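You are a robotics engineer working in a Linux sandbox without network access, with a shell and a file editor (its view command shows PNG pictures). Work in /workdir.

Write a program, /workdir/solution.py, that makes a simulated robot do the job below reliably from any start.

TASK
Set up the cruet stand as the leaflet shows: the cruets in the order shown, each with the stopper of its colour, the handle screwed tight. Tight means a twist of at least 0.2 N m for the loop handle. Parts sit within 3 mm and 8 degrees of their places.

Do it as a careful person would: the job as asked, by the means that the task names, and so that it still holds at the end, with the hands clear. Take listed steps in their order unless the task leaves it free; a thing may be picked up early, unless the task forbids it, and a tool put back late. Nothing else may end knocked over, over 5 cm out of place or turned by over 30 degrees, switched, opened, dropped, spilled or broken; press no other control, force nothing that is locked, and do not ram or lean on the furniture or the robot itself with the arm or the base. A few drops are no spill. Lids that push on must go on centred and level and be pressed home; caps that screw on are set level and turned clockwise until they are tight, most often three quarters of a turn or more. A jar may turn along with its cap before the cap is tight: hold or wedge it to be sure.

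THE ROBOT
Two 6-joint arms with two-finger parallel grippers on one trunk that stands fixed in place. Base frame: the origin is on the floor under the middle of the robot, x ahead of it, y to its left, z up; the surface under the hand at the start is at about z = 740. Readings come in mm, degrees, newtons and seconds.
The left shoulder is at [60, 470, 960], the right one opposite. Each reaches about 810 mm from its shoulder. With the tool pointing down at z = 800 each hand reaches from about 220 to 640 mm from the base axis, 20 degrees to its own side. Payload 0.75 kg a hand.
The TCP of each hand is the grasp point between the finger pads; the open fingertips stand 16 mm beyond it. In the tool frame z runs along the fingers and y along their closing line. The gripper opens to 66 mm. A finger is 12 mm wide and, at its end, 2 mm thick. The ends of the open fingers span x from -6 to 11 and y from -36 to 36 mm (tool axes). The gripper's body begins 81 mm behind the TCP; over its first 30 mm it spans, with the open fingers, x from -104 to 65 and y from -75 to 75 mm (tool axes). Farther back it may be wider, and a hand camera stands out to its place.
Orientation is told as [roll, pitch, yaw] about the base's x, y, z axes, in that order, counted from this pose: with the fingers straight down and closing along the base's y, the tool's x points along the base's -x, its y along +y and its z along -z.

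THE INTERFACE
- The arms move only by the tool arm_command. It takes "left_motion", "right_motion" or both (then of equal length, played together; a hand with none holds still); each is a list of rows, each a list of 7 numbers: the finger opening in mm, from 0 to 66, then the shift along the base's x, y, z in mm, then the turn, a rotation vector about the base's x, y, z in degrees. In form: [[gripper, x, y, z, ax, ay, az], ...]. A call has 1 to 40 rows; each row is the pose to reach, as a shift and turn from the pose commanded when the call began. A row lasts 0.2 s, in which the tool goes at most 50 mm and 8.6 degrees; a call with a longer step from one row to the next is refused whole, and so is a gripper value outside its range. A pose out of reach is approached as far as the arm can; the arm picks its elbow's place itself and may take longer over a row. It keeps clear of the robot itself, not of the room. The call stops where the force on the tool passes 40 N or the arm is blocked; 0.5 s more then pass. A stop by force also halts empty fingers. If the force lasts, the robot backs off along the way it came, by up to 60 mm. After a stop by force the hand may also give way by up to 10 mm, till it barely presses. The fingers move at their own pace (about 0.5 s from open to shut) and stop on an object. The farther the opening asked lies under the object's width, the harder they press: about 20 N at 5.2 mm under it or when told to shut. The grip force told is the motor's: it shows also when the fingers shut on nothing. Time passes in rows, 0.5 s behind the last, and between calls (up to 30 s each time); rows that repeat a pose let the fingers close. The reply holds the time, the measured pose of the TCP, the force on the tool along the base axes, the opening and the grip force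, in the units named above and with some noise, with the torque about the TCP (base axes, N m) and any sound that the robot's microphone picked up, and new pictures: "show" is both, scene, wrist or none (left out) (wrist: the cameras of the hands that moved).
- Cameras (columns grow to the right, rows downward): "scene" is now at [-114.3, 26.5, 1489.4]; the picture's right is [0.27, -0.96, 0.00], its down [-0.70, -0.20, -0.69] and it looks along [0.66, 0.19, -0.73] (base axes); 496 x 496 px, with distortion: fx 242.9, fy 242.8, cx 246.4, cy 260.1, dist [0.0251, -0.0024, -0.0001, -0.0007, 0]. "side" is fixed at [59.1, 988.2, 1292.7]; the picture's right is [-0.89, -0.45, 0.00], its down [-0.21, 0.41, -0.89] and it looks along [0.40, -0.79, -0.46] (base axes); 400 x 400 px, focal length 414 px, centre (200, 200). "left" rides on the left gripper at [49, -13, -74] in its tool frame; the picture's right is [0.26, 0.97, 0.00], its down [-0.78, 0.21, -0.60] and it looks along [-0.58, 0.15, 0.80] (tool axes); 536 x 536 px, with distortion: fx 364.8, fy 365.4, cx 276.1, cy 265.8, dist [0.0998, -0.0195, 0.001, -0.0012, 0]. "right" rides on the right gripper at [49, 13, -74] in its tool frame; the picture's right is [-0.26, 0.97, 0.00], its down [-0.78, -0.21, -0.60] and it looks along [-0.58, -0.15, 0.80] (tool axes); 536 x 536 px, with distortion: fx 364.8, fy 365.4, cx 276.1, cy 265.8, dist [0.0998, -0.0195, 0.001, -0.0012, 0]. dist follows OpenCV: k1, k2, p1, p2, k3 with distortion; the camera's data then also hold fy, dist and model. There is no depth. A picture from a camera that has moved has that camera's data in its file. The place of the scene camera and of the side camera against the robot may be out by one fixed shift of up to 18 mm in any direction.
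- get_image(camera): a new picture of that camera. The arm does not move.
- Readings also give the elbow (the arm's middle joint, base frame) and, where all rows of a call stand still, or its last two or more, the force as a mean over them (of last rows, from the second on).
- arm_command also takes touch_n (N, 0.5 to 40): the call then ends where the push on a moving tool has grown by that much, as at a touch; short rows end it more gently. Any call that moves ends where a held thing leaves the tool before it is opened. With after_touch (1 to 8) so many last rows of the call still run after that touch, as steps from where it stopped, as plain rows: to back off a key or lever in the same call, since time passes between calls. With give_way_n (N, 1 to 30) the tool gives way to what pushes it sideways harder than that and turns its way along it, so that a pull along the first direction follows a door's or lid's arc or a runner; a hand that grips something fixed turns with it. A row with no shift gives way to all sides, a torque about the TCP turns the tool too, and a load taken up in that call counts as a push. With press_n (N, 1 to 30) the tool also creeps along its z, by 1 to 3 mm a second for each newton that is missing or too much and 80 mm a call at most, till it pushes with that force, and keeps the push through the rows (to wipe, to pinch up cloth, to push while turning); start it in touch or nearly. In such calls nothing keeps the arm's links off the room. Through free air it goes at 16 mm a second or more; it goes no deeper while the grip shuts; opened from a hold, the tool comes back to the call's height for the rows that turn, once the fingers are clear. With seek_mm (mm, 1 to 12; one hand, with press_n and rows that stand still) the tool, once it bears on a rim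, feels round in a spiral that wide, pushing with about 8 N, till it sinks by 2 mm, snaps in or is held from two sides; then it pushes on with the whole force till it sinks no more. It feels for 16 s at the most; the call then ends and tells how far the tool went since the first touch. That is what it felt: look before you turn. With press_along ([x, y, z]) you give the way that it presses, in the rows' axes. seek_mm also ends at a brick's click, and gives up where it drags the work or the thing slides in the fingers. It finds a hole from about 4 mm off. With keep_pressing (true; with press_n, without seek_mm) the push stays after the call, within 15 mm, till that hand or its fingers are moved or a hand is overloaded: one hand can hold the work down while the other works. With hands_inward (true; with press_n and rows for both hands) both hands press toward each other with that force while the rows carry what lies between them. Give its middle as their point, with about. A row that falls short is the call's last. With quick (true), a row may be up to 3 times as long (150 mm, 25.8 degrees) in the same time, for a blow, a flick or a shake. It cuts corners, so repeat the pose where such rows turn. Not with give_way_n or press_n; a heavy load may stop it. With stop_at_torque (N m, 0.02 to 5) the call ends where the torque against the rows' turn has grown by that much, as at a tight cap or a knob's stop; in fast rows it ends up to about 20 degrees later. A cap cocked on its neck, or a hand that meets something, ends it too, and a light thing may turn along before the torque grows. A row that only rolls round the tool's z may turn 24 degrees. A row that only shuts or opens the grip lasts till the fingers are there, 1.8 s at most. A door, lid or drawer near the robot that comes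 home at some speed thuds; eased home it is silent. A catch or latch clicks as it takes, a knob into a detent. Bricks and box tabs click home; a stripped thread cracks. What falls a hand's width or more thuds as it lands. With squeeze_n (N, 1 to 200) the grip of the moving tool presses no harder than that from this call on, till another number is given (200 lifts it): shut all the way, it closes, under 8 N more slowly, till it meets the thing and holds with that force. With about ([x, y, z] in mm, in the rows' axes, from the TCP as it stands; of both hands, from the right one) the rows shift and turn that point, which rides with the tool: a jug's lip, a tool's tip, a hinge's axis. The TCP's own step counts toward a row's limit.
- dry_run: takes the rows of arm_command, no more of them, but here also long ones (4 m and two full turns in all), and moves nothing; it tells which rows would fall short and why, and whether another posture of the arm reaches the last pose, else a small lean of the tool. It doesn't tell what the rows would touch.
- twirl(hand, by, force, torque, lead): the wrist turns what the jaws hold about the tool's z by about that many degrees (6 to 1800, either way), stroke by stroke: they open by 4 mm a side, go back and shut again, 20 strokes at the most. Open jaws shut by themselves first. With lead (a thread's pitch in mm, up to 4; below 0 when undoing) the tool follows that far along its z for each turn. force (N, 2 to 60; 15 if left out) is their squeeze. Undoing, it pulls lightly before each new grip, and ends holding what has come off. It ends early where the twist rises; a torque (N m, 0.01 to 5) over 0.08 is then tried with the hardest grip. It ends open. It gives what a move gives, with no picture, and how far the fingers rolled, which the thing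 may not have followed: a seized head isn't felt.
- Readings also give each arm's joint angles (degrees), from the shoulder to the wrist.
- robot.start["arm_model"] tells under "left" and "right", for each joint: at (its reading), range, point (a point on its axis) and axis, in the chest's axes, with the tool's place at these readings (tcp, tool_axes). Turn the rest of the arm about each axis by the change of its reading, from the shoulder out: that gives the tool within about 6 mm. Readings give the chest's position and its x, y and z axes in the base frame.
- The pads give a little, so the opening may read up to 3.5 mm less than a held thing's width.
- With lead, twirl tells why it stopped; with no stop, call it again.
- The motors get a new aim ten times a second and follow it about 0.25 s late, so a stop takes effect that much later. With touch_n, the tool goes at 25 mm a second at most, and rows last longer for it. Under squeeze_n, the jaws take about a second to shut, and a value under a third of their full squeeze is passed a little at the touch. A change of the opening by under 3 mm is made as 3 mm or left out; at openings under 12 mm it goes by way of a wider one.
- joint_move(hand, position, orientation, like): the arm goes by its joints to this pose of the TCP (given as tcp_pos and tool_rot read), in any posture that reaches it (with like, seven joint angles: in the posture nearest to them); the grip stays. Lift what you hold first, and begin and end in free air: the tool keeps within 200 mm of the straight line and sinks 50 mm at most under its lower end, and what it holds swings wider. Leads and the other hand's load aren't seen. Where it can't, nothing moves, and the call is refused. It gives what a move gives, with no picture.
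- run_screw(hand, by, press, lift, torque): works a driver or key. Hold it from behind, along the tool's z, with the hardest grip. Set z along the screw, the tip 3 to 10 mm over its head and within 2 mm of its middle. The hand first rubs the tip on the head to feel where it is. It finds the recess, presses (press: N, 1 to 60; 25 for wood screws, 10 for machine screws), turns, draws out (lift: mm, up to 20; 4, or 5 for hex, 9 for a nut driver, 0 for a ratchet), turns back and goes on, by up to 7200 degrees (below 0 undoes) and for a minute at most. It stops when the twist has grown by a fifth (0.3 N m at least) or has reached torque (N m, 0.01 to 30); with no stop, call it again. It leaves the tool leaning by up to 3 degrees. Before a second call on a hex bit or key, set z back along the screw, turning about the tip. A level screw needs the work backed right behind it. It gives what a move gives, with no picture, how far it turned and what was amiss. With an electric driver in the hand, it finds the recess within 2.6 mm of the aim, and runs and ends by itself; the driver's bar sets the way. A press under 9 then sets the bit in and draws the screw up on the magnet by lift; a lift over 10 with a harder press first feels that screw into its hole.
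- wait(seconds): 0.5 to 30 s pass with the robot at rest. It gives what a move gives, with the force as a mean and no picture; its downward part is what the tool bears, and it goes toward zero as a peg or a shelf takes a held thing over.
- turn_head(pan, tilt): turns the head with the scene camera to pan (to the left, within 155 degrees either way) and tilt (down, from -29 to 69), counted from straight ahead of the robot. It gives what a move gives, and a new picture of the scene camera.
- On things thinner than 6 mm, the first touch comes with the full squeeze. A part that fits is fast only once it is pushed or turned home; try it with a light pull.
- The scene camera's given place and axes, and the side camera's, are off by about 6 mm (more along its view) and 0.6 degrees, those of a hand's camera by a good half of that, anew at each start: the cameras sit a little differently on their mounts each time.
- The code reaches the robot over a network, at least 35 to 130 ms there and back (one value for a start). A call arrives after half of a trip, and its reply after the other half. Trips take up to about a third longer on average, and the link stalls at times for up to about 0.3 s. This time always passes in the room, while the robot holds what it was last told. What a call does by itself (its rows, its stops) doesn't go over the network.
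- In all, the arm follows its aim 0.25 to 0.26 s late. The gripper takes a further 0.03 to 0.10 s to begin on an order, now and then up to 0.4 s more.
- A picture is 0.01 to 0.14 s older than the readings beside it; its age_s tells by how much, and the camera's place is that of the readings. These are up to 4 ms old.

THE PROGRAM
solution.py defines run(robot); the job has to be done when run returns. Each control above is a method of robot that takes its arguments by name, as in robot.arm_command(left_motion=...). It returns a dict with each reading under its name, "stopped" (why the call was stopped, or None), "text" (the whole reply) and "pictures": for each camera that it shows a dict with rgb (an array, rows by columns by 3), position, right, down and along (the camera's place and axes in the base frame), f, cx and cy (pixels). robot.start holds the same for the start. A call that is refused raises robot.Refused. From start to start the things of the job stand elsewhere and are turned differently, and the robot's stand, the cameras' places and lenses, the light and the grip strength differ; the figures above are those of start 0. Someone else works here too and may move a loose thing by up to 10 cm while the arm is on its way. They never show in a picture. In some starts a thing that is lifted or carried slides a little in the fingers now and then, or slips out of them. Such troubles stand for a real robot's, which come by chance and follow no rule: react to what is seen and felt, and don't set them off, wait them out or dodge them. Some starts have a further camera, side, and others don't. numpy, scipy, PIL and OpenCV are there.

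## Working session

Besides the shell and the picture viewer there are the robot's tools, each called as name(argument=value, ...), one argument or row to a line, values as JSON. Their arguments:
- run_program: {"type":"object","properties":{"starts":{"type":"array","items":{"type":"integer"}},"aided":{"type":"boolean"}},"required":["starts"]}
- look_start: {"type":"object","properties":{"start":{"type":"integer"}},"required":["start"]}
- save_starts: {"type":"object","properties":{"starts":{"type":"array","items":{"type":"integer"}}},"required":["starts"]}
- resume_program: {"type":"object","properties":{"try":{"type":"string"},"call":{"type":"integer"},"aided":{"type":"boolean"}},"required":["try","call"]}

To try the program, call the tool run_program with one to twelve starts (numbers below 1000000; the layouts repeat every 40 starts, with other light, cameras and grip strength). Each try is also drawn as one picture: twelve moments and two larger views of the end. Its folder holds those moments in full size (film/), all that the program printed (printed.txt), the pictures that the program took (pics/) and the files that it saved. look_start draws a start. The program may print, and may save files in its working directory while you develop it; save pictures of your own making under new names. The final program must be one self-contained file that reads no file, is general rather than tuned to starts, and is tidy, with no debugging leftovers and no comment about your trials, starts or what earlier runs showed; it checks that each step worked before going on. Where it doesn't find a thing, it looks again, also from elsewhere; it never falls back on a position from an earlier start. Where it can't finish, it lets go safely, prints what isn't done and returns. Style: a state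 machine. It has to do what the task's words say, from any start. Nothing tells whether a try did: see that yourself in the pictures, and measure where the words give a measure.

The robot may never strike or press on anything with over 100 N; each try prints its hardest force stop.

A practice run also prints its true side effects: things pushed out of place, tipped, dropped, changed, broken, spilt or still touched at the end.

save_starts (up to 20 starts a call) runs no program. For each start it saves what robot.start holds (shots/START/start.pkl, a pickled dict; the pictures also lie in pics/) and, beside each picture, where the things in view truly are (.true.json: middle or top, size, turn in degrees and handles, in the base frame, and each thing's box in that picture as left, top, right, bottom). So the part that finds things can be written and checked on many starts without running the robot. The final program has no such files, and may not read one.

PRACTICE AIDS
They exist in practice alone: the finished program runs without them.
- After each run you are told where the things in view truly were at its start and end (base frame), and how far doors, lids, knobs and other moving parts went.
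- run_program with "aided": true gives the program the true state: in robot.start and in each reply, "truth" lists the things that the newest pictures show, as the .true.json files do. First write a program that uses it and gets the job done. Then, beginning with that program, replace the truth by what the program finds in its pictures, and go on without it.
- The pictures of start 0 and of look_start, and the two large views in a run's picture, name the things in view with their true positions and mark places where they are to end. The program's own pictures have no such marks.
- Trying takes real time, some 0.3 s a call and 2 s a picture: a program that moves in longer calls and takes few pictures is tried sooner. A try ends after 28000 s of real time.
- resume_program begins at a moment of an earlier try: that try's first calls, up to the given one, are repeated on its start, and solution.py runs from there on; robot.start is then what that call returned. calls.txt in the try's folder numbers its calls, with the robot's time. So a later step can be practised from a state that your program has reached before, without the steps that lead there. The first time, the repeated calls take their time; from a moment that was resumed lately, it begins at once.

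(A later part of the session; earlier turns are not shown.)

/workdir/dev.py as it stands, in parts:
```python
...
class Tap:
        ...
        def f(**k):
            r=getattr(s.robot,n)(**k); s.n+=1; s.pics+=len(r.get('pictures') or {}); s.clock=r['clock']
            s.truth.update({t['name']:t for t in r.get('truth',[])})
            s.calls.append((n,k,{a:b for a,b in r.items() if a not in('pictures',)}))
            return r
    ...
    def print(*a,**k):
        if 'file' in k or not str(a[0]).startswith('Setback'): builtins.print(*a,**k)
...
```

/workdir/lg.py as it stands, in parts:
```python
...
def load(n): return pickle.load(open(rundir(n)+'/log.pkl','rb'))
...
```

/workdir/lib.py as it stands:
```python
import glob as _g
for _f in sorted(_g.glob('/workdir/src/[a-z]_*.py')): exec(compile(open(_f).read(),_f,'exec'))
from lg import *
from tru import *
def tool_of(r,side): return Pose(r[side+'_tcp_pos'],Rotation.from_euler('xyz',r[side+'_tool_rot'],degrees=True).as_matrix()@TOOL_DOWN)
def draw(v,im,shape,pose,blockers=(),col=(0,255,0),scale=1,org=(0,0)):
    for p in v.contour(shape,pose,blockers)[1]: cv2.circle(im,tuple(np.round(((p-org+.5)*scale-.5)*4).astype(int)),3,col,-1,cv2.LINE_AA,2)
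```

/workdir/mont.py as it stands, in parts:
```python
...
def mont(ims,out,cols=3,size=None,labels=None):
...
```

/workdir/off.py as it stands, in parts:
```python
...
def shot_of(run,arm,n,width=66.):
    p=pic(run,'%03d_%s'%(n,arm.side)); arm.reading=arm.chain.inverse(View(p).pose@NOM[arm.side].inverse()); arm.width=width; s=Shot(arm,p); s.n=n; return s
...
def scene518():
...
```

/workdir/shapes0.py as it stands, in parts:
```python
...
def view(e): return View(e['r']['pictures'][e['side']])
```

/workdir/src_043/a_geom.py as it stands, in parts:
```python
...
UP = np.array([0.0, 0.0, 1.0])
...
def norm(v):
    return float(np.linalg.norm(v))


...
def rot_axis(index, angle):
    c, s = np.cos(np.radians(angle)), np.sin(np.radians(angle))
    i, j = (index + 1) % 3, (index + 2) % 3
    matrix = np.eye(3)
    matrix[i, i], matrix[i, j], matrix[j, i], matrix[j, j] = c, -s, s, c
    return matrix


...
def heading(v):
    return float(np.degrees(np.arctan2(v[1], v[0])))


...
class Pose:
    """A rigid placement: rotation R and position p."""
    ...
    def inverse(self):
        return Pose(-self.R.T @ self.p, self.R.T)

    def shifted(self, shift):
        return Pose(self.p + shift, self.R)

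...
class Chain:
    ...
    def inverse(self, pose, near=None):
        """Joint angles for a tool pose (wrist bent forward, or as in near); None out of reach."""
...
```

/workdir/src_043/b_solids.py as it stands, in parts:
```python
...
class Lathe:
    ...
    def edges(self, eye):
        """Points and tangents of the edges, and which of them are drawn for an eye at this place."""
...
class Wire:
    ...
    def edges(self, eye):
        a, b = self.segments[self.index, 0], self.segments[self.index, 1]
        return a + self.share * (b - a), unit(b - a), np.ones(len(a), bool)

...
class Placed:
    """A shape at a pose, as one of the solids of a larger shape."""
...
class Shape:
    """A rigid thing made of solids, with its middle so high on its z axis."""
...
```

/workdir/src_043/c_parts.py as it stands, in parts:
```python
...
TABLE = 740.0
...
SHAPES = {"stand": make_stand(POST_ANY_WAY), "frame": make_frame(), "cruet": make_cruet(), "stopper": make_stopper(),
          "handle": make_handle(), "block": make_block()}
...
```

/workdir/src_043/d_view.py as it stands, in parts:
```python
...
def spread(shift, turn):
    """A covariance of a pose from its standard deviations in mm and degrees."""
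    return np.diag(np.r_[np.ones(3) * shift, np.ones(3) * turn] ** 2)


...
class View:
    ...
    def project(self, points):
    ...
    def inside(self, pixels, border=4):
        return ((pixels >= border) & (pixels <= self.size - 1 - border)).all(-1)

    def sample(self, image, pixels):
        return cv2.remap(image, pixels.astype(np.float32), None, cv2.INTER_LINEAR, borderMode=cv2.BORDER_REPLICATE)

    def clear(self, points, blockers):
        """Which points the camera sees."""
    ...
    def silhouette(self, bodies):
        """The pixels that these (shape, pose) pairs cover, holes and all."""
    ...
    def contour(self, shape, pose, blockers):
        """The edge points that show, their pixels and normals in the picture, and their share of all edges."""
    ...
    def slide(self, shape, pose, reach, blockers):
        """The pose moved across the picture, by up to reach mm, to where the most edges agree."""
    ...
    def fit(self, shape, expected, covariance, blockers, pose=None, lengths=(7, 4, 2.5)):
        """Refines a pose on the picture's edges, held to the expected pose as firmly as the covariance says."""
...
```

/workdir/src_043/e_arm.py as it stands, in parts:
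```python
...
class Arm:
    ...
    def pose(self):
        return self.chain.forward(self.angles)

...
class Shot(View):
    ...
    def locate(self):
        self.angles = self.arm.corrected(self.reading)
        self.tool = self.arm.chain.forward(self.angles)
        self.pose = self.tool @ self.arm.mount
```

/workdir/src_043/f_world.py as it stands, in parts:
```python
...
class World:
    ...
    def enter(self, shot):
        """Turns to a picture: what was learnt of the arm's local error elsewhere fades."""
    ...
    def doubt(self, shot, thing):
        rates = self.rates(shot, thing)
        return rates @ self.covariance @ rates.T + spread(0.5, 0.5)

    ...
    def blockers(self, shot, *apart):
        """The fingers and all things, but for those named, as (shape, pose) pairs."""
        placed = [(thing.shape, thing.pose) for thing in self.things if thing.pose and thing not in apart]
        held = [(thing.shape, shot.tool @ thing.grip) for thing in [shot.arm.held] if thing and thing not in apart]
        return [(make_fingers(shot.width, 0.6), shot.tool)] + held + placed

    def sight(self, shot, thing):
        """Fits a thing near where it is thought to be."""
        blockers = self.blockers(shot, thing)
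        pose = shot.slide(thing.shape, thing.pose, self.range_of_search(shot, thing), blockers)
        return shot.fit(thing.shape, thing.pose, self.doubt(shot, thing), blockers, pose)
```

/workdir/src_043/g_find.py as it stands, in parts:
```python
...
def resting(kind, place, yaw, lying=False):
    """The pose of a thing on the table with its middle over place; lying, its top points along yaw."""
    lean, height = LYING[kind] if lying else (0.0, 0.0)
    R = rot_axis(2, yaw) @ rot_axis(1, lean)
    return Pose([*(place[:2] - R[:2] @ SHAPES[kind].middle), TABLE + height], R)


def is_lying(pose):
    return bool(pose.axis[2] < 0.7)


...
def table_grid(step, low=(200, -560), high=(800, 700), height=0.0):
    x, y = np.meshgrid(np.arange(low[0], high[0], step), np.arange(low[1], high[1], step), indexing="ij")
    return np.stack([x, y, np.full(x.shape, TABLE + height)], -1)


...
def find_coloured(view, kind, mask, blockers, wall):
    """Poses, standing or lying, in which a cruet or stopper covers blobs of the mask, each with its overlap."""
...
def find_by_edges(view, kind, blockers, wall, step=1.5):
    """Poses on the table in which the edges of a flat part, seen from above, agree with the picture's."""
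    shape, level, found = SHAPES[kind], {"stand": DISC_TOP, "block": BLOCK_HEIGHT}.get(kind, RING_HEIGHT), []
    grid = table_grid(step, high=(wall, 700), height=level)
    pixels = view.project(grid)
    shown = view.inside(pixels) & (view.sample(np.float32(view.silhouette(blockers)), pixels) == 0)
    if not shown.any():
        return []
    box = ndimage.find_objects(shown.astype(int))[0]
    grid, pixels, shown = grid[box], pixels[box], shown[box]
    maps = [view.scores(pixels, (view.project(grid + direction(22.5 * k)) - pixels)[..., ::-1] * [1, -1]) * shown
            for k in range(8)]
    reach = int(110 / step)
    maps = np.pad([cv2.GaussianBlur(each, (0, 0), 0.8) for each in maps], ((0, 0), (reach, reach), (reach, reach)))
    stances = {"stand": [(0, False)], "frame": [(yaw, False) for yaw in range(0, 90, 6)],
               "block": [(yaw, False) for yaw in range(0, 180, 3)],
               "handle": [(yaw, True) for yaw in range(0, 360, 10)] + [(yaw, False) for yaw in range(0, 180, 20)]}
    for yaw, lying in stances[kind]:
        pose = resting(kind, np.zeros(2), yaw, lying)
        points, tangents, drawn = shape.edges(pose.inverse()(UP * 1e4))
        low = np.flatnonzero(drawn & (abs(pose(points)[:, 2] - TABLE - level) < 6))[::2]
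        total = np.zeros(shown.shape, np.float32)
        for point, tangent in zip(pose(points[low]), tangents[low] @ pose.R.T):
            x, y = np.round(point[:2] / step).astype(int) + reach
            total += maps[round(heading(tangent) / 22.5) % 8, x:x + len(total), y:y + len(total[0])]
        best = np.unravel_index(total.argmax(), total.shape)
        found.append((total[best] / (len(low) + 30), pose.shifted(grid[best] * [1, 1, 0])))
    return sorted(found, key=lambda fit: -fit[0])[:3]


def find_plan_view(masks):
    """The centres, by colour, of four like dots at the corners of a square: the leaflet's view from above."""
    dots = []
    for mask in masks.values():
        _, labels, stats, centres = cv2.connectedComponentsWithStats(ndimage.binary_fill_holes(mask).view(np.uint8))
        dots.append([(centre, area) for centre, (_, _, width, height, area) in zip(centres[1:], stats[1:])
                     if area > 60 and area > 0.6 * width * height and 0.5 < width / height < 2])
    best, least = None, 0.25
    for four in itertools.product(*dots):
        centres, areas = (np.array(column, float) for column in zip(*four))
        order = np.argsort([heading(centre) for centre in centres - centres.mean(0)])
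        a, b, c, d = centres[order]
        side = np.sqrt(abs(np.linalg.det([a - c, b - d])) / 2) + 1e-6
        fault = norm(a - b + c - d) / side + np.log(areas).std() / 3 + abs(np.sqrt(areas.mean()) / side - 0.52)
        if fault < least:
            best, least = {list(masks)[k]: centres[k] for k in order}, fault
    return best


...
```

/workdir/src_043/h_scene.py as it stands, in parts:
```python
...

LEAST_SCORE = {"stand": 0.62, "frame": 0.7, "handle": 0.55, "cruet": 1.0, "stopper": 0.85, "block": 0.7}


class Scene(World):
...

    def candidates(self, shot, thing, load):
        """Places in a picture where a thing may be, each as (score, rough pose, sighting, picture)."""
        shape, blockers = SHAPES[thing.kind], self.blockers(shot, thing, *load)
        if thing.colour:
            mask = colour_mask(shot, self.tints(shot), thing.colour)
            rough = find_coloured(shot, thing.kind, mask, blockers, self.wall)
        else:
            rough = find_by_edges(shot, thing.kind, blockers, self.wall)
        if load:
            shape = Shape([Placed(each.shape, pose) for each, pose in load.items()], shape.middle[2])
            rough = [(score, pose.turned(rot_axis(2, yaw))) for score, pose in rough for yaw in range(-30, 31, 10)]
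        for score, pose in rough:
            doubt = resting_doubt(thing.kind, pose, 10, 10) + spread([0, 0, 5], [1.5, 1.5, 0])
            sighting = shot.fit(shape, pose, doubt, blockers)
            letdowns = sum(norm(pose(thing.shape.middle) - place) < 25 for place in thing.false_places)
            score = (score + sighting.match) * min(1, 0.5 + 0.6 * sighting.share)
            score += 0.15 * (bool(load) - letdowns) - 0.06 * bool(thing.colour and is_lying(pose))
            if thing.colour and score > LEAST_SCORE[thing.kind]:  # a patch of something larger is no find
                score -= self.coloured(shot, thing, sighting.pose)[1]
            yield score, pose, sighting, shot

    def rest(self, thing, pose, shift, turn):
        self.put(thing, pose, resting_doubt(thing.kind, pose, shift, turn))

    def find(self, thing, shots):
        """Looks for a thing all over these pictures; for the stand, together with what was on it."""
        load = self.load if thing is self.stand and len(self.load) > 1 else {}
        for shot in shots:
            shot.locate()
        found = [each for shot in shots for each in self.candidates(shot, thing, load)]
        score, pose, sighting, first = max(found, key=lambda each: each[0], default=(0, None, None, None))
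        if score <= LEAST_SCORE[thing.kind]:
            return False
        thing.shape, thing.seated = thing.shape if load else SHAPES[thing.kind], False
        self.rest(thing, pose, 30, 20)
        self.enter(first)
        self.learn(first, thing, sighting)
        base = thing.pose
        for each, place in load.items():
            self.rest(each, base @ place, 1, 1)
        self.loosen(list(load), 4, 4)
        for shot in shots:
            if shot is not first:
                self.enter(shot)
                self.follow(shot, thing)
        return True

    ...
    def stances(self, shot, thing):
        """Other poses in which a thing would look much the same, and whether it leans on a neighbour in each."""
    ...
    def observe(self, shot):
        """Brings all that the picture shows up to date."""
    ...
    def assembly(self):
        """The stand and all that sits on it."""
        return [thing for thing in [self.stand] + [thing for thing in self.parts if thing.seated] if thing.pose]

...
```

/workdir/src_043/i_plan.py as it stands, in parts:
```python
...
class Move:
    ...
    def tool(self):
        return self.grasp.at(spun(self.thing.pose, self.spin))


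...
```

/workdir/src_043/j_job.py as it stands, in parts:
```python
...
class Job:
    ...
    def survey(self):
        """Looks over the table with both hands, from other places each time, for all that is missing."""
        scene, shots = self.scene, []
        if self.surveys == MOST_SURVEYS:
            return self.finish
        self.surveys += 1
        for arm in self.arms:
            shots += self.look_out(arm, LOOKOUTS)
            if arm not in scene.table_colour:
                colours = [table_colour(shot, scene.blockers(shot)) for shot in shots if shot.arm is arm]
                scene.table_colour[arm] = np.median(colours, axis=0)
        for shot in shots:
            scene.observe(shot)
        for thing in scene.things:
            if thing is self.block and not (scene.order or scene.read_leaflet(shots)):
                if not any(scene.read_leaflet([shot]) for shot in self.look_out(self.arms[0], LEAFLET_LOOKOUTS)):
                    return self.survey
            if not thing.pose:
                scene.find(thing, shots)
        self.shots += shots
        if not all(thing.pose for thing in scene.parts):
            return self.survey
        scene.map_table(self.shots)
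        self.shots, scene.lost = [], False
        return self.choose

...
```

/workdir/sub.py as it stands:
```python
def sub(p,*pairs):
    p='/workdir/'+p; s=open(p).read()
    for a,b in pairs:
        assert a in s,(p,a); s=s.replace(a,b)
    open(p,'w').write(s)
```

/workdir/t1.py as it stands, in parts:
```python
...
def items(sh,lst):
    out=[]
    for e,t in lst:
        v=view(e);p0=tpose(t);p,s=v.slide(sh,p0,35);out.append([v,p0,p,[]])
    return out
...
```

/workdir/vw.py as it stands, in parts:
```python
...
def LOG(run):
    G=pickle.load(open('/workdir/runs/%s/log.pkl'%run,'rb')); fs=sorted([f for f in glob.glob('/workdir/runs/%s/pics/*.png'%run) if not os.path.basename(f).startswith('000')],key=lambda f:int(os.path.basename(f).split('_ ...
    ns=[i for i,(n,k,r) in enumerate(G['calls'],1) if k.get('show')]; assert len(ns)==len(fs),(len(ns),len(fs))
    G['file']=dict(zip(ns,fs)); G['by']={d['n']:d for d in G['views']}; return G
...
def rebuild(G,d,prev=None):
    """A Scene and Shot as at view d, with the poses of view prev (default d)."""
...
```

View /workdir/v/a.jpg

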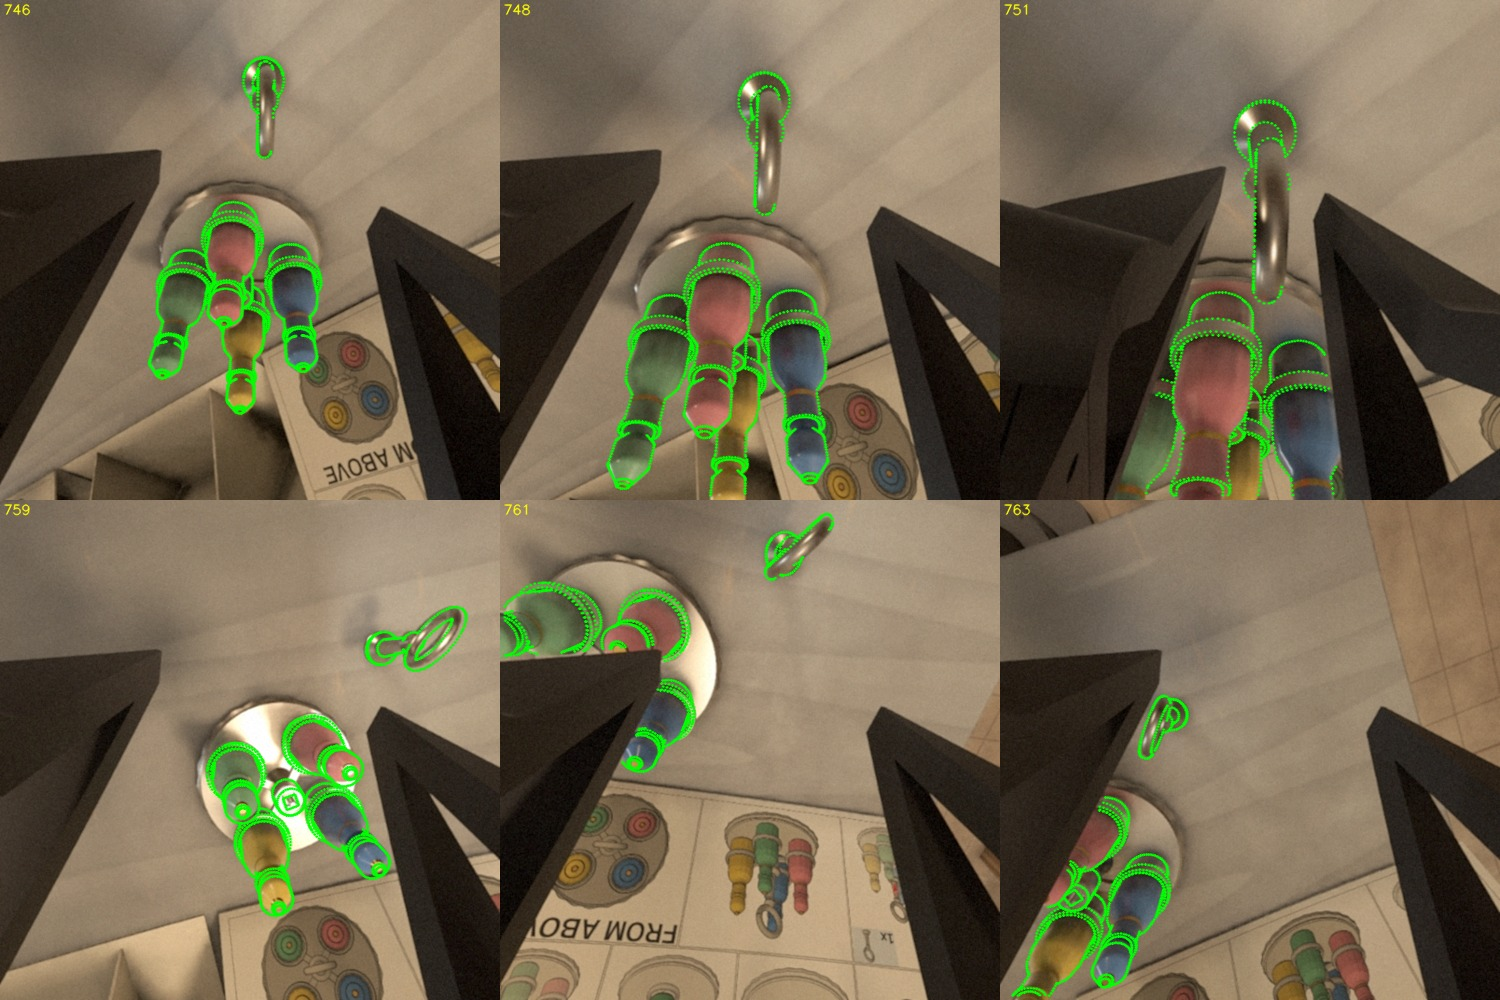

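```bash
cd /workdir && cat > t61.py <<'EOF'
from off import *
run,arm,right,sc,T,survey=scene518()
arm.offset=np.array([-0.08,1.2,-1.6,-1.18,2.47,2.74]); sc.covariance[:6,:6]*=.05
h=T['handle']; st=T['stand']
ss=[shot_of(run,arm,746),shot_of(run,arm,748),shot_of(run,arm,751,30.)]
sc.rest(h,Pose((407,326,740),rot_axis(2,48)),2,5)
for s in ss:
    sc.enter(s)
    base=Pose(st.pose.p); load={t:base.inverse()@t.pose for t in sc.assembly()}
    whole=Shape([Placed(t.shape,p) for t,p in load.items()],40); bl=sc.blockers(s,*load)
    g=s.fit(whole,base,sc.doubt(s,st)+spread([3,3,1],[.5,.5,3]),bl,s.slide(whole,base,10,bl))
    sc.observe(s); print(s.n,'whole',round(g.match,2),g.count,{t.name:v for t,v in s.verdicts.items()},bool(st.pose),bool(h.pose))
fs=sorted(int(os.path.basename(f)[:3]) for f in glob.glob(f'runs/{run}/pics/*_left.png')); fs=[f for f in fs if f>=754]
for k in range(3):
    shots=[shot_of(run,arm,n) for n in fs[5*k:5*k+5]]
    for s in shots: sc.observe(s)
    print('survey',k,bool(st.pose),bool(h.pose))
    for s in shots:
        s.locate(); print(' handle',s.n,[(round(c[0],2),round(c[2].match,2),c[1].p[:2].round(),is_lying(c[1])) for c in sc.candidates(s,h,{})])
    for s in shots:
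        c=max(sc.candidates(s,st,load),key=lambda c:c[0],default=None); print(' stand',s.n,c and (round(c[0],2),round(c[2].match,2),c[1].p[:2].round()))
EOF
python3 t61.py
```

```text
746 whole 0.35 1712 {'handle': True, 'pink stopper': True, 'pink cruet': True, 'stand': True, 'blue stopper': True, 'blue cruet': True, 'green cruet': True, 'green stopper': True, 'frame': True, 'yellow cruet': True, 'yellow stopper': True} True True
748 whole 0.36 1563 {'handle': True, 'pink cruet': True, 'pink stopper': True, 'stand': True, 'blue cruet': True, 'blue stopper': True, 'green cruet': True, 'frame': True, 'green stopper': True, 'yellow cruet': True, 'yellow stopper': True} True True
751 whole 0.4 611 {'handle': True, 'pink cruet': True, 'stand': None, 'pink stopper': None, 'blue cruet': True, 'green cruet': None, 'blue stopper': None, 'frame': True, 'green stopper': None, 'yellow cruet': None, 'yellow stopper': None} True True
survey 0 True True
 handle 754 [(np.float32(0.26), 0.13, array([420., 210.]), True), (np.float64(0.22), 0.1, array([445., 242.]), True), (np.float32(0.17), 0.04, array([430., 148.]), True)]
 handle 757 [(np.float64(0.19), 0.1, array([503., 119.]), True), (np.float32(0.16), 0.05, array([454., 153.]), True), (np.float32(0.19), 0.08, array([551., 140.]), True)]
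 handle 759 [(np.float32(0.23), 0.1, array([367., 295.]), True), (np.float32(0.24), 0.11, array([376., 301.]), True), (np.float64(0.16), 0.06, array([402., 373.]), False)]
 handle 761 [(np.float32(0.18), 0.06, array([430., 266.]), True), (np.float32(0.17), 0.06, array([528., 279.]), True), (np.float32(0.16), 0.05, array([433., 260.]), True)]
 handle 763 [(np.float32(0.3), 0.16, array([406., 334.]), False), (np.float64(0.22), 0.08, array([406., 334.]), False), (np.float32(0.21), 0.08, array([406., 334.]), False)]
 stand 754 (np.float64(0.41), 0.27, array([491., 196.]))
 stand 757 (np.float64(0.64), 0.42, array([504., 210.]))
 stand 759 (np.float32(0.84), 0.46, array([503., 211.]))
 stand 761 (np.float64(0.7), 0.48, array([506., 211.]))
 stand 763 (np.float64(0.58), 0.37, array([506., 211.]))
survey 1 True True
 handle 777 [(np.float64(0.2), 0.07, array([326., -51.]), True), (np.float64(0.21), 0.1, array([419., 120.]), True), (np.float32(0.21), 0.09, array([551., 135.]), True)]
 handle 779 [(np.float32(0.21), 0.09, array([553., 140.]), True), (np.float32(0.21), 0.1, array([486., 122.]), True), (np.float32(0.17), 0.06, array([523., 118.]), True)]
 handle 781 [(np.float64(0.19), 0.06, array([447., 250.]), True), (np.float32(0.14), 0.02, array([415., 212.]), True), (np.float32(0.17), 0.06, array([433., 155.]), True)]
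 handle 783 [(np.float32(0.19), 0.08, array([430., 270.]), True), (np.float64(0.21), 0.12, array([558., 263.]), True), (np.float32(0.17), 0.06, array([415., 214.]), True)]
 handle 785 [(np.float64(0.26), 0.12, array([406., 332.]), False), (np.float64(0.37), 0.23, array([406., 332.]), False), (np.float64(0.32), 0.2, array([406., 334.]), False)]
 stand 777 (np.float64(0.41), 0.19, array([492., 198.]))
 stand 779 (np.float32(0.8), 0.42, array([504., 210.]))
 stand 781 (np.float32(0.89), 0.45, array([504., 210.]))
 stand 783 (np.float64(0.52), 0.22, array([498., 214.]))
 stand 785 (np.float64(0.46), 0.44, array([508., 211.]))
survey 2 True True
 handle 798 [(np.float64(0.26), 0.18, array([329., -27.]), True), (np.float32(0.2), 0.07, array([445., 247.]), True), (np.float32(0.13), 0.01, array([430., 151.]), True)]
 handle 800 [(np.float32(0.37), 0.2, array([399., 307.]), True), (np.float32(0.29), 0.12, array([409., 306.]), True), (np.float32(0.27), 0.12, array([387., 316.]), True)]
 handle 802 [(np.float64(0.18), 0.08, array([555., 593.]), True), (np.float64(0.17), 0.07, array([448., 253.]), True), (np.float32(0.17), 0.06, array([415., 214.]), True)]
 handle 804 [(np.float32(0.21), 0.09, array([566., 666.]), True), (np.float32(0.18), 0.06, array([432., 263.]), True), (np.float32(0.14), 0.02, array([556., 628.]), True)]
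 handle 806 [(np.float32(0.21), 0.08, array([540., 604.]), True), (np.float32(0.2), 0.09, array([546., 603.]), True), (np.float32(0.2), 0.1, array([528., 708.]), True)]
 stand 798 (np.float32(0.53), 0.15, array([492., 199.]))
 stand 800 (np.float32(0.78), 0.39, array([506., 210.]))
 stand 802 (np.float64(0.74), 0.46, array([506., 211.]))
 stand 804 (np.float64(0.57), 0.49, array([508., 214.]))
 stand 806 (np.float64(0.23), 0.03, array([461., 612.]))
```

```bash
cd /workdir && cat > t62.py <<'EOF'
from vw import *
from multiprocessing import Pool
def one(run):
    try: G=LOG(run)
    except Exception as e: return run,str(e)[:30]
    out=[]
    for d in G['views']:
        if d['tag']=='approach' and 'handle' in d['poses'] and not d['held']:
            p=Pose(*d['poses']['handle']); tool=Pose(*d['tool'])
            if not is_lying(p) and p.p[2]<750 and norm((tool.p-p.p)[:2])<25:
                sc,shot,T=rebuild(G,d); g=sc.sight(shot,T['handle']); out.append('%d:%.2f/%.2f'%(tool.p[2]-740,g.match,g.share))
    return run,out
runs=sorted(os.path.basename(r) for r in glob.glob('runs/04[124]_*')+glob.glob('runs/03[67]_*') if os.path.exists(r+'/log.pkl'))
with Pool(6) as p:
    for r in p.imap(one,runs): print(*r)
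EOF
nproc; time python3 t62.py
```

```text
2
036_start26 ['190:0.40/1.00', '125:0.43/1.00', '85:0.41/1.00']
036_start29 ['188:0.38/1.00', '125:0.38/1.00', '84:0.44/1.00']
036_start30 ['187:0.46/1.00', '125:0.48/1.00', '83:0.34/1.00']
036_start31 ['189:0.36/1.00', '123:0.34/1.00', '84:0.35/1.00']
036_start32 ['188:0.43/1.00', '125:0.42/1.00', '85:0.39/1.00']
036_start33 ['188:0.48/1.00', '124:0.48/1.00', '84:0.42/1.00']
036_start34 ['187:0.39/1.00', '124:0.37/1.00', '85:0.31/1.00']
036_start35 ['188:0.54/1.00', '125:0.50/1.00', '84:0.47/1.00']
036_start36 ['189:0.46/1.00', '124:0.42/1.00', '84:0.43/1.00']
036_start37 ['188:0.45/1.00', '124:0.53/1.00', '85:0.44/1.00']
036_start38 ['188:0.47/1.00', '125:0.47/1.00', '85:0.39/1.00']
036_start39 ['188:0.51/1.00', '126:0.50/1.00', '84:0.43/1.00']
037_start80 ['188:0.33/1.00', '123:0.32/1.00', '84:0.36/1.00']
037_start81 ['186:0.38/1.00', '125:0.37/1.00', '86:0.33/1.00']
037_start82 ['192:0.43/1.00', '123:0.52/1.00', '83:0.48/1.00']
037_start83 ['188:0.40/1.00', '124:0.36/1.00', '84:0.31/1.00']
037_start84 ['187:0.48/1.00', '124:0.46/1.00', '85:0.40/1.00']
037_start85 ['188:0.48/1.00', '125:0.41/1.00', '84:0.42/1.00']
037_start86 ['187:0.41/1.00', '123:0.38/1.00', '84:0.29/1.00']
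037_start87 ['190:0.39/1.00', '123:0.43/1.00', '85:0.41/1.00']
037_start88 ['188:0.32/1.00', '124:0.29/1.00', '84:0.24/1.00']
037_start89 ['188:0.41/1.00', '124:0.36/1.00', '85:0.24/1.00']
037_start90 ['187:0.41/1.00', '123:0.38/1.00', '84:0.41/1.00']
037_start92 ['187:0.51/1.00', '126:0.50/1.00', '85:0.43/1.00']
041_start226 ['188:0.43/1.00', '127:0.46/1.00', '84:0.47/1.00']
041_start315 ['188:0.46/1.00', '125:0.42/1.00', '85:0.40/1.00']
041_start316 ['189:0.46/1.00', '124:0.42/1.00', '85:0.44/1.00']
041_start317 ['189:0.46/1.00', '125:0.42/1.00', '85:0.44/1.00']
041_start318 ['187:0.47/1.00', '123:0.43/1.00', '84:0.41/1.00']
041_start319 ['187:0.52/1.00', '125:0.45/1.00', '85:0.44/1.00']
041_start320 ['186:0.41/1.00', '124:0.42/1.00', '84:0.42/1.00']
041_start321 ['186:0.38/1.00', '125:0.49/1.00', '84:0.40/1.00']
041_start322 ['190:0.39/1.00', '123:0.29/1.00', '84:0.33/1.00']
041_start323 ['189:0.51/1.00', '124:0.44/1.00', '84:0.40/1.00']
041_start324 ['187:0.49/1.00', '126:0.51/1.00', '85:0.41/1.00']
041_start325 ['188:0.47/1.00', '124:0.47/1.00', '84:0.45/1.00']
042_start317 ['189:0.43/1.00', '126:0.39/1.00', '84:0.41/1.00']
042_start406 ['154:0.57/0.06', '85:0.40/0.62', '54:0.45/0.88', '148:0.36/0.17', '88:0.39/0.63', '53:0.44/0.90', '188:0.43/1.00', '125:0.50/1.00', '84:0.47/1.00']
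042_start407 ['187:0.45/1.00', '124:0.40/1.00', '86:0.35/1.00']
042_start408 ['188:0.44/1.00', '124:0.47/1.00', '84:0.42/1.00']
042_start409 ['188:0.47/1.00', '125:0.45/1.00', '85:0.40/1.00']
042_start410 ['188:0.52/1.00', '125:0.50/1.00', '85:0.48/1.00']
042_start411 ['188:0.50/1.00', '125:0.45/1.00', '85:0.43/1.00']
042_start412 ['187:0.47/1.00', '125:0.52/1.00', '85:0.45/1.00']
042_start413 ['188:0.50/1.00', '124:0.46/1.00', '83:0.38/1.00']
042_start414 ['188:0.44/1.00', '124:0.40/1.00', '84:0.44/1.00']
042_start415 ['190:0.39/1.00', '125:0.40/1.00', '84:0.36/1.00']
042_start416 ['188:0.45/1.00', '125:0.51/1.00', '85:0.39/1.00']
044_start518 ['190:0.40/1.00', '125:0.34/1.00', '85:0.34/1.00']
real	0m7.945s
user	0m14.408s
sys	0m1.125s
```

```bash
cd /workdir && cat > p.py <<'EOF'
from sub import sub
sub('src/g_find.py',
('''               "block": [(yaw, False) for yaw in range(0, 180, 3)],
               "handle": [(yaw, True) for yaw in range(0, 360, 10)] + [(yaw, False) for yaw in range(0, 180, 20)]}
    for yaw, lying in stances[kind]:
        pose = resting(kind, np.zeros(2), yaw, lying)
''','''               "block": [(yaw, False) for yaw in range(0, 180, 3)],
               "handle": [(yaw, True) for yaw in range(0, 360, 10)]}
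    for yaw, lying in stances[kind]:
        pose = resting(kind, np.zeros(2), yaw, lying)
'''),
('''    stances = {"stand": [(0, False)], "frame": [(yaw, False) for yaw in range(0, 90, 6)],
               "block": [(yaw, False) for yaw in range(0, 180, 3)],
               "handle": [(yaw, True) for yaw in range(0, 360, 10)]}
    for yaw, lying in stances[kind]:
        pose = resting(kind, np.zeros(2), yaw, lying)
''','''    yaws = {"stand": [0], "frame": range(0, 90, 6), "block": range(0, 180, 3), "handle": range(0, 360, 10)}
    for yaw in yaws[kind]:
        pose = resting(kind, np.zeros(2), yaw, lying=kind == "handle")
'''),
('''def find_plan_view(masks):''','''def find_standing_handle(view, blockers, wall, tile=60.0, step=2.0):
    """Poses in which the outline of the upright handle, which changes from tile to tile, agrees with the edges."""
    shifts = table_grid(step, (-tile / 2, -tile / 2), (tile / 2, tile / 2), -TABLE).reshape(-1, 3)
    open_view, found = np.float32(~view.silhouette(blockers)), []
    places = table_grid(tile, high=(wall, 700)).reshape(-1, 3)
    for place in places[view.inside(view.project(places + 50 * UP), -30)]:
        for yaw in range(0, 180, 15):
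            pose = resting("handle", place, yaw)
            points, _, normals, _ = view.contour(SHAPES["handle"], pose, [])
            if len(points) > 60:
                pixels = view.project(points[::4] + shifts[:, None])
                scores = view.scores(pixels, normals[::4]) * view.inside(pixels) * view.sample(open_view, pixels)
                total = scores.sum(1) / (scores.shape[1] + 8)
                found.append((total.max(), pose.shifted(shifts[total.argmax()])))
    return sorted(found, key=lambda fit: -fit[0])[:3]


def find_plan_view(masks):'''))
sub('src/h_scene.py',
('''            rough = find_by_edges(shot, thing.kind, blockers, self.wall)
''','''            rough = find_by_edges(shot, thing.kind, blockers, self.wall)
        if thing.kind == "handle":
            rough += find_standing_handle(shot, blockers, self.wall)
'''))
EOF
python3 p.py && cat > t63.py <<'EOF'
from off import *
import time
run,arm,right,sc,T,survey=scene518()
arm.offset=np.array([-0.08,1.2,-1.6,-1.18,2.47,2.74]); sc.covariance[:6,:6]*=.05
h=T['handle']
fs=sorted(int(os.path.basename(f)[:3]) for f in glob.glob(f'runs/{run}/pics/*_left.png')); fs=[f for f in fs if f>=746]
for n in fs[:18]:
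    s=shot_of(run,arm,n,30. if n==751 else 66.); sc.observe(s); t=time.time()
    cs=[c for c in sc.candidates(s,h,{}) if not is_lying(c[1])]
    print(n,'%.1fs'%(time.time()-t),*['%.2f(%.2f)@%d,%d y%d'%(c[0],c[2].match,*c[1].p[:2],heading(c[1].R[:,0])) for c in cs])
EOF
python3 t63.py
```

```text
746 3.6s 0.86(0.45)@406,326 y45 0.56(0.31)@406,326 y75 0.60(0.35)@404,326 y59
748 2.3s 0.79(0.44)@406,326 y45 0.55(0.31)@406,326 y59 0.35(0.19)@646,144 y45
751 1.5s 0.59(0.36)@406,326 y45 0.43(0.21)@408,326 y59 0.31(0.13)@402,336 y29
754 3.1s 0.65(0.31)@640,30 y90 0.53(0.29)@640,32 y75 0.49(0.29)@648,26 y105
757 1.9s 0.60(0.32)@644,130 y90 0.59(0.33)@644,122 y90 0.34(0.10)@444,138 y105
759 2.6s 0.71(0.41)@408,324 y45 0.68(0.41)@408,326 y59 0.54(0.29)@406,322 y29
761 2.1s 0.58(0.37)@406,326 y59 0.43(0.22)@648,290 y75 0.22(0.03)@400,324 y45
763 2.9s 0.76(0.38)@406,326 y45 0.51(0.24)@410,330 y29 0.39(0.18)@406,330 y14
777 3.8s 0.67(0.31)@648,30 y90 0.72(0.40)@324,-40 y0 0.41(0.17)@644,100 y75
779 2.4s 0.68(0.35)@648,130 y90 0.70(0.37)@644,120 y90 0.62(0.34)@642,132 y105
781 3.3s 0.61(0.36)@644,132 y90 0.44(0.24)@474,150 y75 0.60(0.36)@642,130 y75
783 3.0s 0.41(0.19)@648,280 y90 0.37(0.17)@432,206 y14 0.55(0.34)@408,326 y45
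785 3.3s 0.47(0.31)@406,328 y45 0.43(0.26)@402,328 y59 0.29(0.10)@412,332 y45
798 3.9s 0.50(0.22)@648,118 y90 0.55(0.28)@642,114 y75 0.49(0.26)@616,116 y105
800 2.6s 0.77(0.46)@406,326 y59 0.72(0.42)@406,324 y75 0.45(0.15)@406,324 y135
802 3.3s 0.71(0.37)@406,326 y45 0.58(0.37)@406,326 y59 0.36(0.16)@400,322 y14
804 2.7s 0.67(0.40)@406,328 y45 0.47(0.24)@648,646 y150 0.52(0.30)@648,644 y135
806 2.7s 0.32(0.36)@240,356 y14 0.31(0.36)@240,356 y0 0.22(0.19)@240,364 y29
```

```bash
cd /workdir && cat > p.py <<'EOF'
from sub import sub
sub('src/g_find.py',
('''            if len(points) > 60:
                pixels = view.project(points[::4] + shifts[:, None])
                scores = view.scores(pixels, normals[::4]) * view.inside(pixels) * view.sample(open_view, pixels)
                total = scores.sum(1) / (scores.shape[1] + 8)
                found.append((total.max(), pose.shifted(shifts[total.argmax()])))
''','''            points, normals, foot = points[::3], normals[::3], points[::3, 2] < TABLE + 5
            if foot.any():
                pixels = view.project(points + shifts[:, None])
                scores = view.scores(pixels, normals) * view.inside(pixels) * view.sample(open_view, pixels)
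                total = np.min([scores[:, part].sum(1) / (part.sum() + 2) for part in (foot, ~foot)], axis=0)
                found.append((total.max(), pose.shifted(shifts[total.argmax()])))
'''))
EOF
python3 p.py && python3 t63.py
```

```text
746 4.1s 0.76(0.45)@406,326 y45 0.56(0.35)@404,326 y59 0.29(0.20)@630,-328 y75
748 2.6s 0.86(0.44)@406,326 y45 0.42(0.22)@402,326 y59 0.31(0.15)@416,326 y59
751 2.5s 0.65(0.36)@406,326 y45 0.39(0.25)@406,328 y59 0.25(0.12)@402,330 y75
754 4.3s 0.34(0.18)@636,98 y90 0.31(0.15)@636,46 y150 0.31(0.16)@636,98 y105
757 2.9s 0.32(0.12)@440,142 y90 0.44(0.23)@648,140 y90 0.40(0.21)@444,140 y75
759 3.3s 0.72(0.41)@408,324 y45 0.70(0.41)@408,326 y59 0.59(0.40)@410,324 y59
761 2.5s 0.43(0.21)@404,324 y59 0.55(0.37)@408,326 y45 0.26(0.08)@392,332 y29
763 3.1s 0.71(0.38)@406,326 y45 0.49(0.24)@410,330 y29 0.39(0.16)@412,330 y45
777 4.1s 0.48(0.27)@646,126 y90 0.49(0.28)@646,126 y105 0.52(0.31)@328,-38 y165
779 2.2s 0.49(0.28)@646,122 y75 0.40(0.19)@644,124 y105 0.38(0.19)@444,142 y59
781 4.1s 0.55(0.36)@644,132 y90 0.40(0.21)@648,138 y105 0.54(0.36)@644,132 y75
783 3.2s 0.55(0.34)@406,326 y45 0.18(0.13)@428,170 y0 0.36(0.21)@430,210 y14
785 4.0s 0.50(0.33)@404,332 y45 0.46(0.28)@410,334 y45 0.30(0.15)@398,330 y59
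798 4.6s 0.45(0.25)@644,124 y75 0.52(0.33)@646,126 y90 0.41(0.24)@328,-36 y14
800 3.2s 0.77(0.45)@406,326 y45 0.74(0.46)@406,326 y59 0.38(0.15)@406,326 y135
802 4.3s 0.67(0.37)@406,326 y45 0.26(0.17)@240,188 y105 0.56(0.37)@408,326 y59
804 3.6s 0.65(0.40)@406,326 y45 0.30(0.08)@404,306 y119 0.34(0.15)@408,332 y29
806 3.3s 0.24(0.13)@620,534 y119 0.26(0.15)@622,534 y105 0.16(0.15)@246,358 y29
```

```bash
cd /workdir && cat > p.py <<'EOF'
from sub import sub
sub('src/g_find.py',
('''def find_standing_handle(view, blockers, wall, tile=60.0, step=2.0):
    """Poses in which the outline of the upright handle, which changes from tile to tile, agrees with the edges."""
''','''def find_by_outline(view, kind, blockers, wall, tile=60.0, step=2.0):
    """Poses in which both the foot and the top of a tall part, as seen on each tile of the table, lie on edges."""
'''),
('''            pose = resting("handle", place, yaw)
            points, _, normals, _ = view.contour(SHAPES["handle"], pose, [])
''','''            pose = resting(kind, place, yaw)
            points, _, normals, _ = view.contour(SHAPES[kind], pose, [])
'''),
('''                found.append((total.max(), pose.shifted(shifts[total.argmax()])))
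''','''                total[place[0] + shifts[:, 0] > wall - 35] = 0
                found.append((total.max(), pose.shifted(shifts[total.argmax()])))
'''))
sub('src/h_scene.py',
('''    def candidates(self, shot, thing, load):
''','''    def candidates(self, shot, thing, load, search):
'''),
('''            rough = find_by_edges(shot, thing.kind, blockers, self.wall)
        if thing.kind == "handle":
            rough += find_standing_handle(shot, blockers, self.wall)
''','''            rough = search(shot, thing.kind, blockers, self.wall)
'''),
('''            rough = find_coloured(shot, thing.kind, mask, blockers, self.wall)
''','''            rough = search(shot, thing.kind, mask, blockers, self.wall)
'''),
('''        found = [each for shot in shots for each in self.candidates(shot, thing, load)]
        score, pose, sighting, first = max(found, key=lambda each: each[0], default=(0, None, None, None))
        if score <= LEAST_SCORE[thing.kind]:
            return False
''','''        for search in SEARCHES.get(thing.kind, [find_by_edges]):
            found = [each for shot in shots for each in self.candidates(shot, thing, load, search)]
            score, pose, sighting, first = max(found, key=lambda each: each[0], default=(0, None, None, None))
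            if score > LEAST_SCORE[thing.kind]:
                break
        else:
            return False
'''),
('''"stopper": 0.85, "block": 0.7}
''','''"stopper": 0.85, "block": 0.7}
SEARCHES = {"cruet": [find_coloured], "stopper": [find_coloured], "handle": [find_by_edges, find_by_outline]}
'''))
sub('src/j_job.py',
('''            if not thing.pose:
                scene.find(thing, shots)
''','''            if not (thing.pose or scene.find(thing, shots)) and self.surveys % 3 == 0:
                thing.false_places.clear()  # it may have been overlooked where it was missed
'''))
EOF
python3 p.py && cat > t64.py <<'EOF'
from vw import *
from multiprocessing import Pool
import random
def one(run):
    G=LOG(run); random.seed(run); out=[]
    vs=[d for d in G['views'] if d['tag']!='survey' and 'handle' in d['poses'] and d['held']!='handle']
    up=[d for d in vs if not is_lying(Pose(*d['poses']['handle'])) and d['poses']['handle'][0][2]<750]
    rest=[d for d in vs if not any(d is u for u in up)]
    for d in up[-3:]+random.sample(rest,9):
        sc,shot,T=rebuild(G,d); h=T['handle']; true=h.pose; standing=any(d is u for u in up)
        cs=list(sc.candidates(shot,h,{},find_by_outline))
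        if not cs: continue
        c=max(cs,key=lambda c:c[0]); ok=standing and norm(c[1].p-true.p)<10
        out.append((run,d['n'],standing,ok,float(c[0]),c[2].match,c[1].p[:2].round().tolist(),round(sc.wall),round(norm((c[1].p-true.p)[:2]))))
    return out
runs=sorted(os.path.basename(r) for r in glob.glob('runs/04[12]_*') if os.path.exists(r+'/log.pkl'))
with Pool(2) as p: R=sum(p.map(one,runs),[])
pickle.dump(R,open('t64.pkl','wb'))
print('true',np.sort([r[4] for r in R if r[3]]).round(2))
print('standing but wrong',[r for r in R if r[2] and not r[3]])
print('false',len([r for r in R if not r[2]]),np.percentile([r[4] for r in R if not r[2]],[50,90,97]))
for r in sorted([r for r in R if not r[2]],key=lambda r:-r[4])[:14]: print(r)
EOF
time OMP_NUM_THREADS=1 timeout 560 python3 t64.py
```

```text
Traceback (most recent call last):
  File "/workdir/t64.py", line 17, in <module>
    with Pool(2) as p: R=sum(p.map(one,runs),[])
                         ~~~^^^^^^^^^^^^^^^^^^^^
TypeError: can only concatenate list (not "NoneType") to list

real	7m26.773s
user	13m8.795s
sys	0m0.757s
```

```bash
cd /workdir && cat t64.py | sed -n 4,18p | cut -c1-140
```

```text
def one(run):
    G=LOG(run); random.seed(run); out=[]
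    vs=[d for d in G['views'] if d['tag']!='survey' and 'handle' in d['poses'] and d['held']!='handle']
    up=[d for d in vs if not is_lying(Pose(*d['poses']['handle'])) and d['poses']['handle'][0][2]<750]
    rest=[d for d in vs if not any(d is u for u in up)]
    for d in up[-3:]+random.sample(rest,9):
        sc,shot,T=rebuild(G,d); h=T['handle']; true=h.pose; standing=any(d is u for u in up)
        cs=list(sc.candidates(shot,h,{},find_by_outline))
        if not cs: continue
        c=max(cs,key=lambda c:c[0]); ok=standing and norm(c[1].p-true.p)<10
        out.append((run,d['n'],standing,ok,float(c[0]),c[2].match,c[1].p[:2].round().tolist(),round(sc.wall),round(norm((c[1].p-true.p)[:2])
    return out
runs=sorted(os.path.basename(r) for r in glob.glob('runs/04[12]_*') if os.path.exists(r+'/log.pkl'))
with Pool(2) as p: R=sum(p.map(one,runs),[])
pickle.dump(R,open('t64.pkl','wb'))
```

```bash
cd /workdir && sed -i "s/and d\['held'\]!='handle'\]/and d['held']!='handle' and 'stand' in d['poses']]/" t64.py && time OMP_NUM_THREADS=1 timeout 570 python3 t64.py
```

```text
true [0.56 0.56 0.57 0.59 0.61 0.62 0.63 0.63 0.64 0.65 0.65 0.67 0.67 0.67 0.67 0.68 0.68 0.68 0.69 0.69 0.69 0.71 0.71 0.72 0.72 0.72 0.72 0.72 0.73 0.73 0.73 0.73 0.74 0.75 0.75 0.76 0.76
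 0.76 0.76 0.76 0.76 0.77 0.77 0.77 0.77 0.77 0.78 0.78 0.78 0.79 0.79 0.79 0.8  0.8  0.8  0.81 0.81 0.82 0.82 0.83 0.85 0.85 0.88 0.88 0.88 0.89 0.92 0.93 0.93 0.94 0.95]
standing but wrong [('041_start317', 600, True, False, 0.5520917448004702, 0.33146074414253235, [212.0, -304.0], 623, 642)]
false 216 [0.25 0.37 0.49]
('041_start226', 284, False, False, 0.7883554805408824, 0.45616912841796875, [618.0, 490.0], 672, 614)
('041_start316', 44, False, False, 0.5766229113029397, 0.36306896805763245, [588.0, 544.0], 632, 531)
('042_start410', 421, False, False, 0.554627993277141, 0.3194514811038971, [264.0, 270.0], 622, 72)
('041_start319', 95, False, False, 0.5140415660359643, 0.24473373591899872, [238.0, -588.0], 625, 722)
('041_start322', 210, False, False, 0.5085218291776068, 0.2963087856769562, [186.0, -534.0], 626, 595)
('041_start322', 165, False, False, 0.5049150233435246, 0.3654578626155853, [370.0, 58.0], 626, 83)
('041_start325', 183, False, False, 0.4914164199278905, 0.16572251915931702, [472.0, 378.0], 626, 71)
('042_start407', 574, False, False, 0.48888144691785174, 0.24595162272453308, [596.0, 64.0], 680, 15)
('041_start325', 162, False, False, 0.4322849783969726, 0.31537362933158875, [430.0, 276.0], 626, 80)
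('042_start411', 475, False, False, 0.4251061367459904, 0.20260727405548096, [234.0, -440.0], 622, 593)
('042_start414', 201, False, False, 0.41282090138305316, 0.19339890778064728, [346.0, 98.0], 631, 261)
('041_start323', 546, False, False, 0.4128207365671793, 0.21642804145812988, [208.0, -310.0], 628, 424)
('042_start414', 332, False, False, 0.4073103255239026, 0.19546663761138916, [264.0, -586.0], 631, 948)
('041_start320', 253, False, False, 0.4029315098606307, 0.1796010285615921, [490.0, -550.0], 574, 700)
real	7m36.603s
user	14m43.463s
sys	0m0.993s
```

```bash
cd /workdir && cat > t65.py <<'EOF'
from vw import *
ims=[]
for run,n in (('041_start226',284),('041_start316',44),('042_start410',421)):
    G=LOG(run); d=G['by'][n]; sc,shot,T=rebuild(G,d); h=T['handle']
    c=max(sc.candidates(shot,h,{},find_by_outline),key=lambda c:c[0])
    im=gam(shot.rgb[...,::-1].copy(),.8); draw(shot,im,h.shape,c[2].pose,sc.blockers(shot,h)); ims.append(im)
mont(ims,'v/a.jpg',3,None,['a','b','c'])
EOF
python3 t65.py
```

```text
(no output)
```

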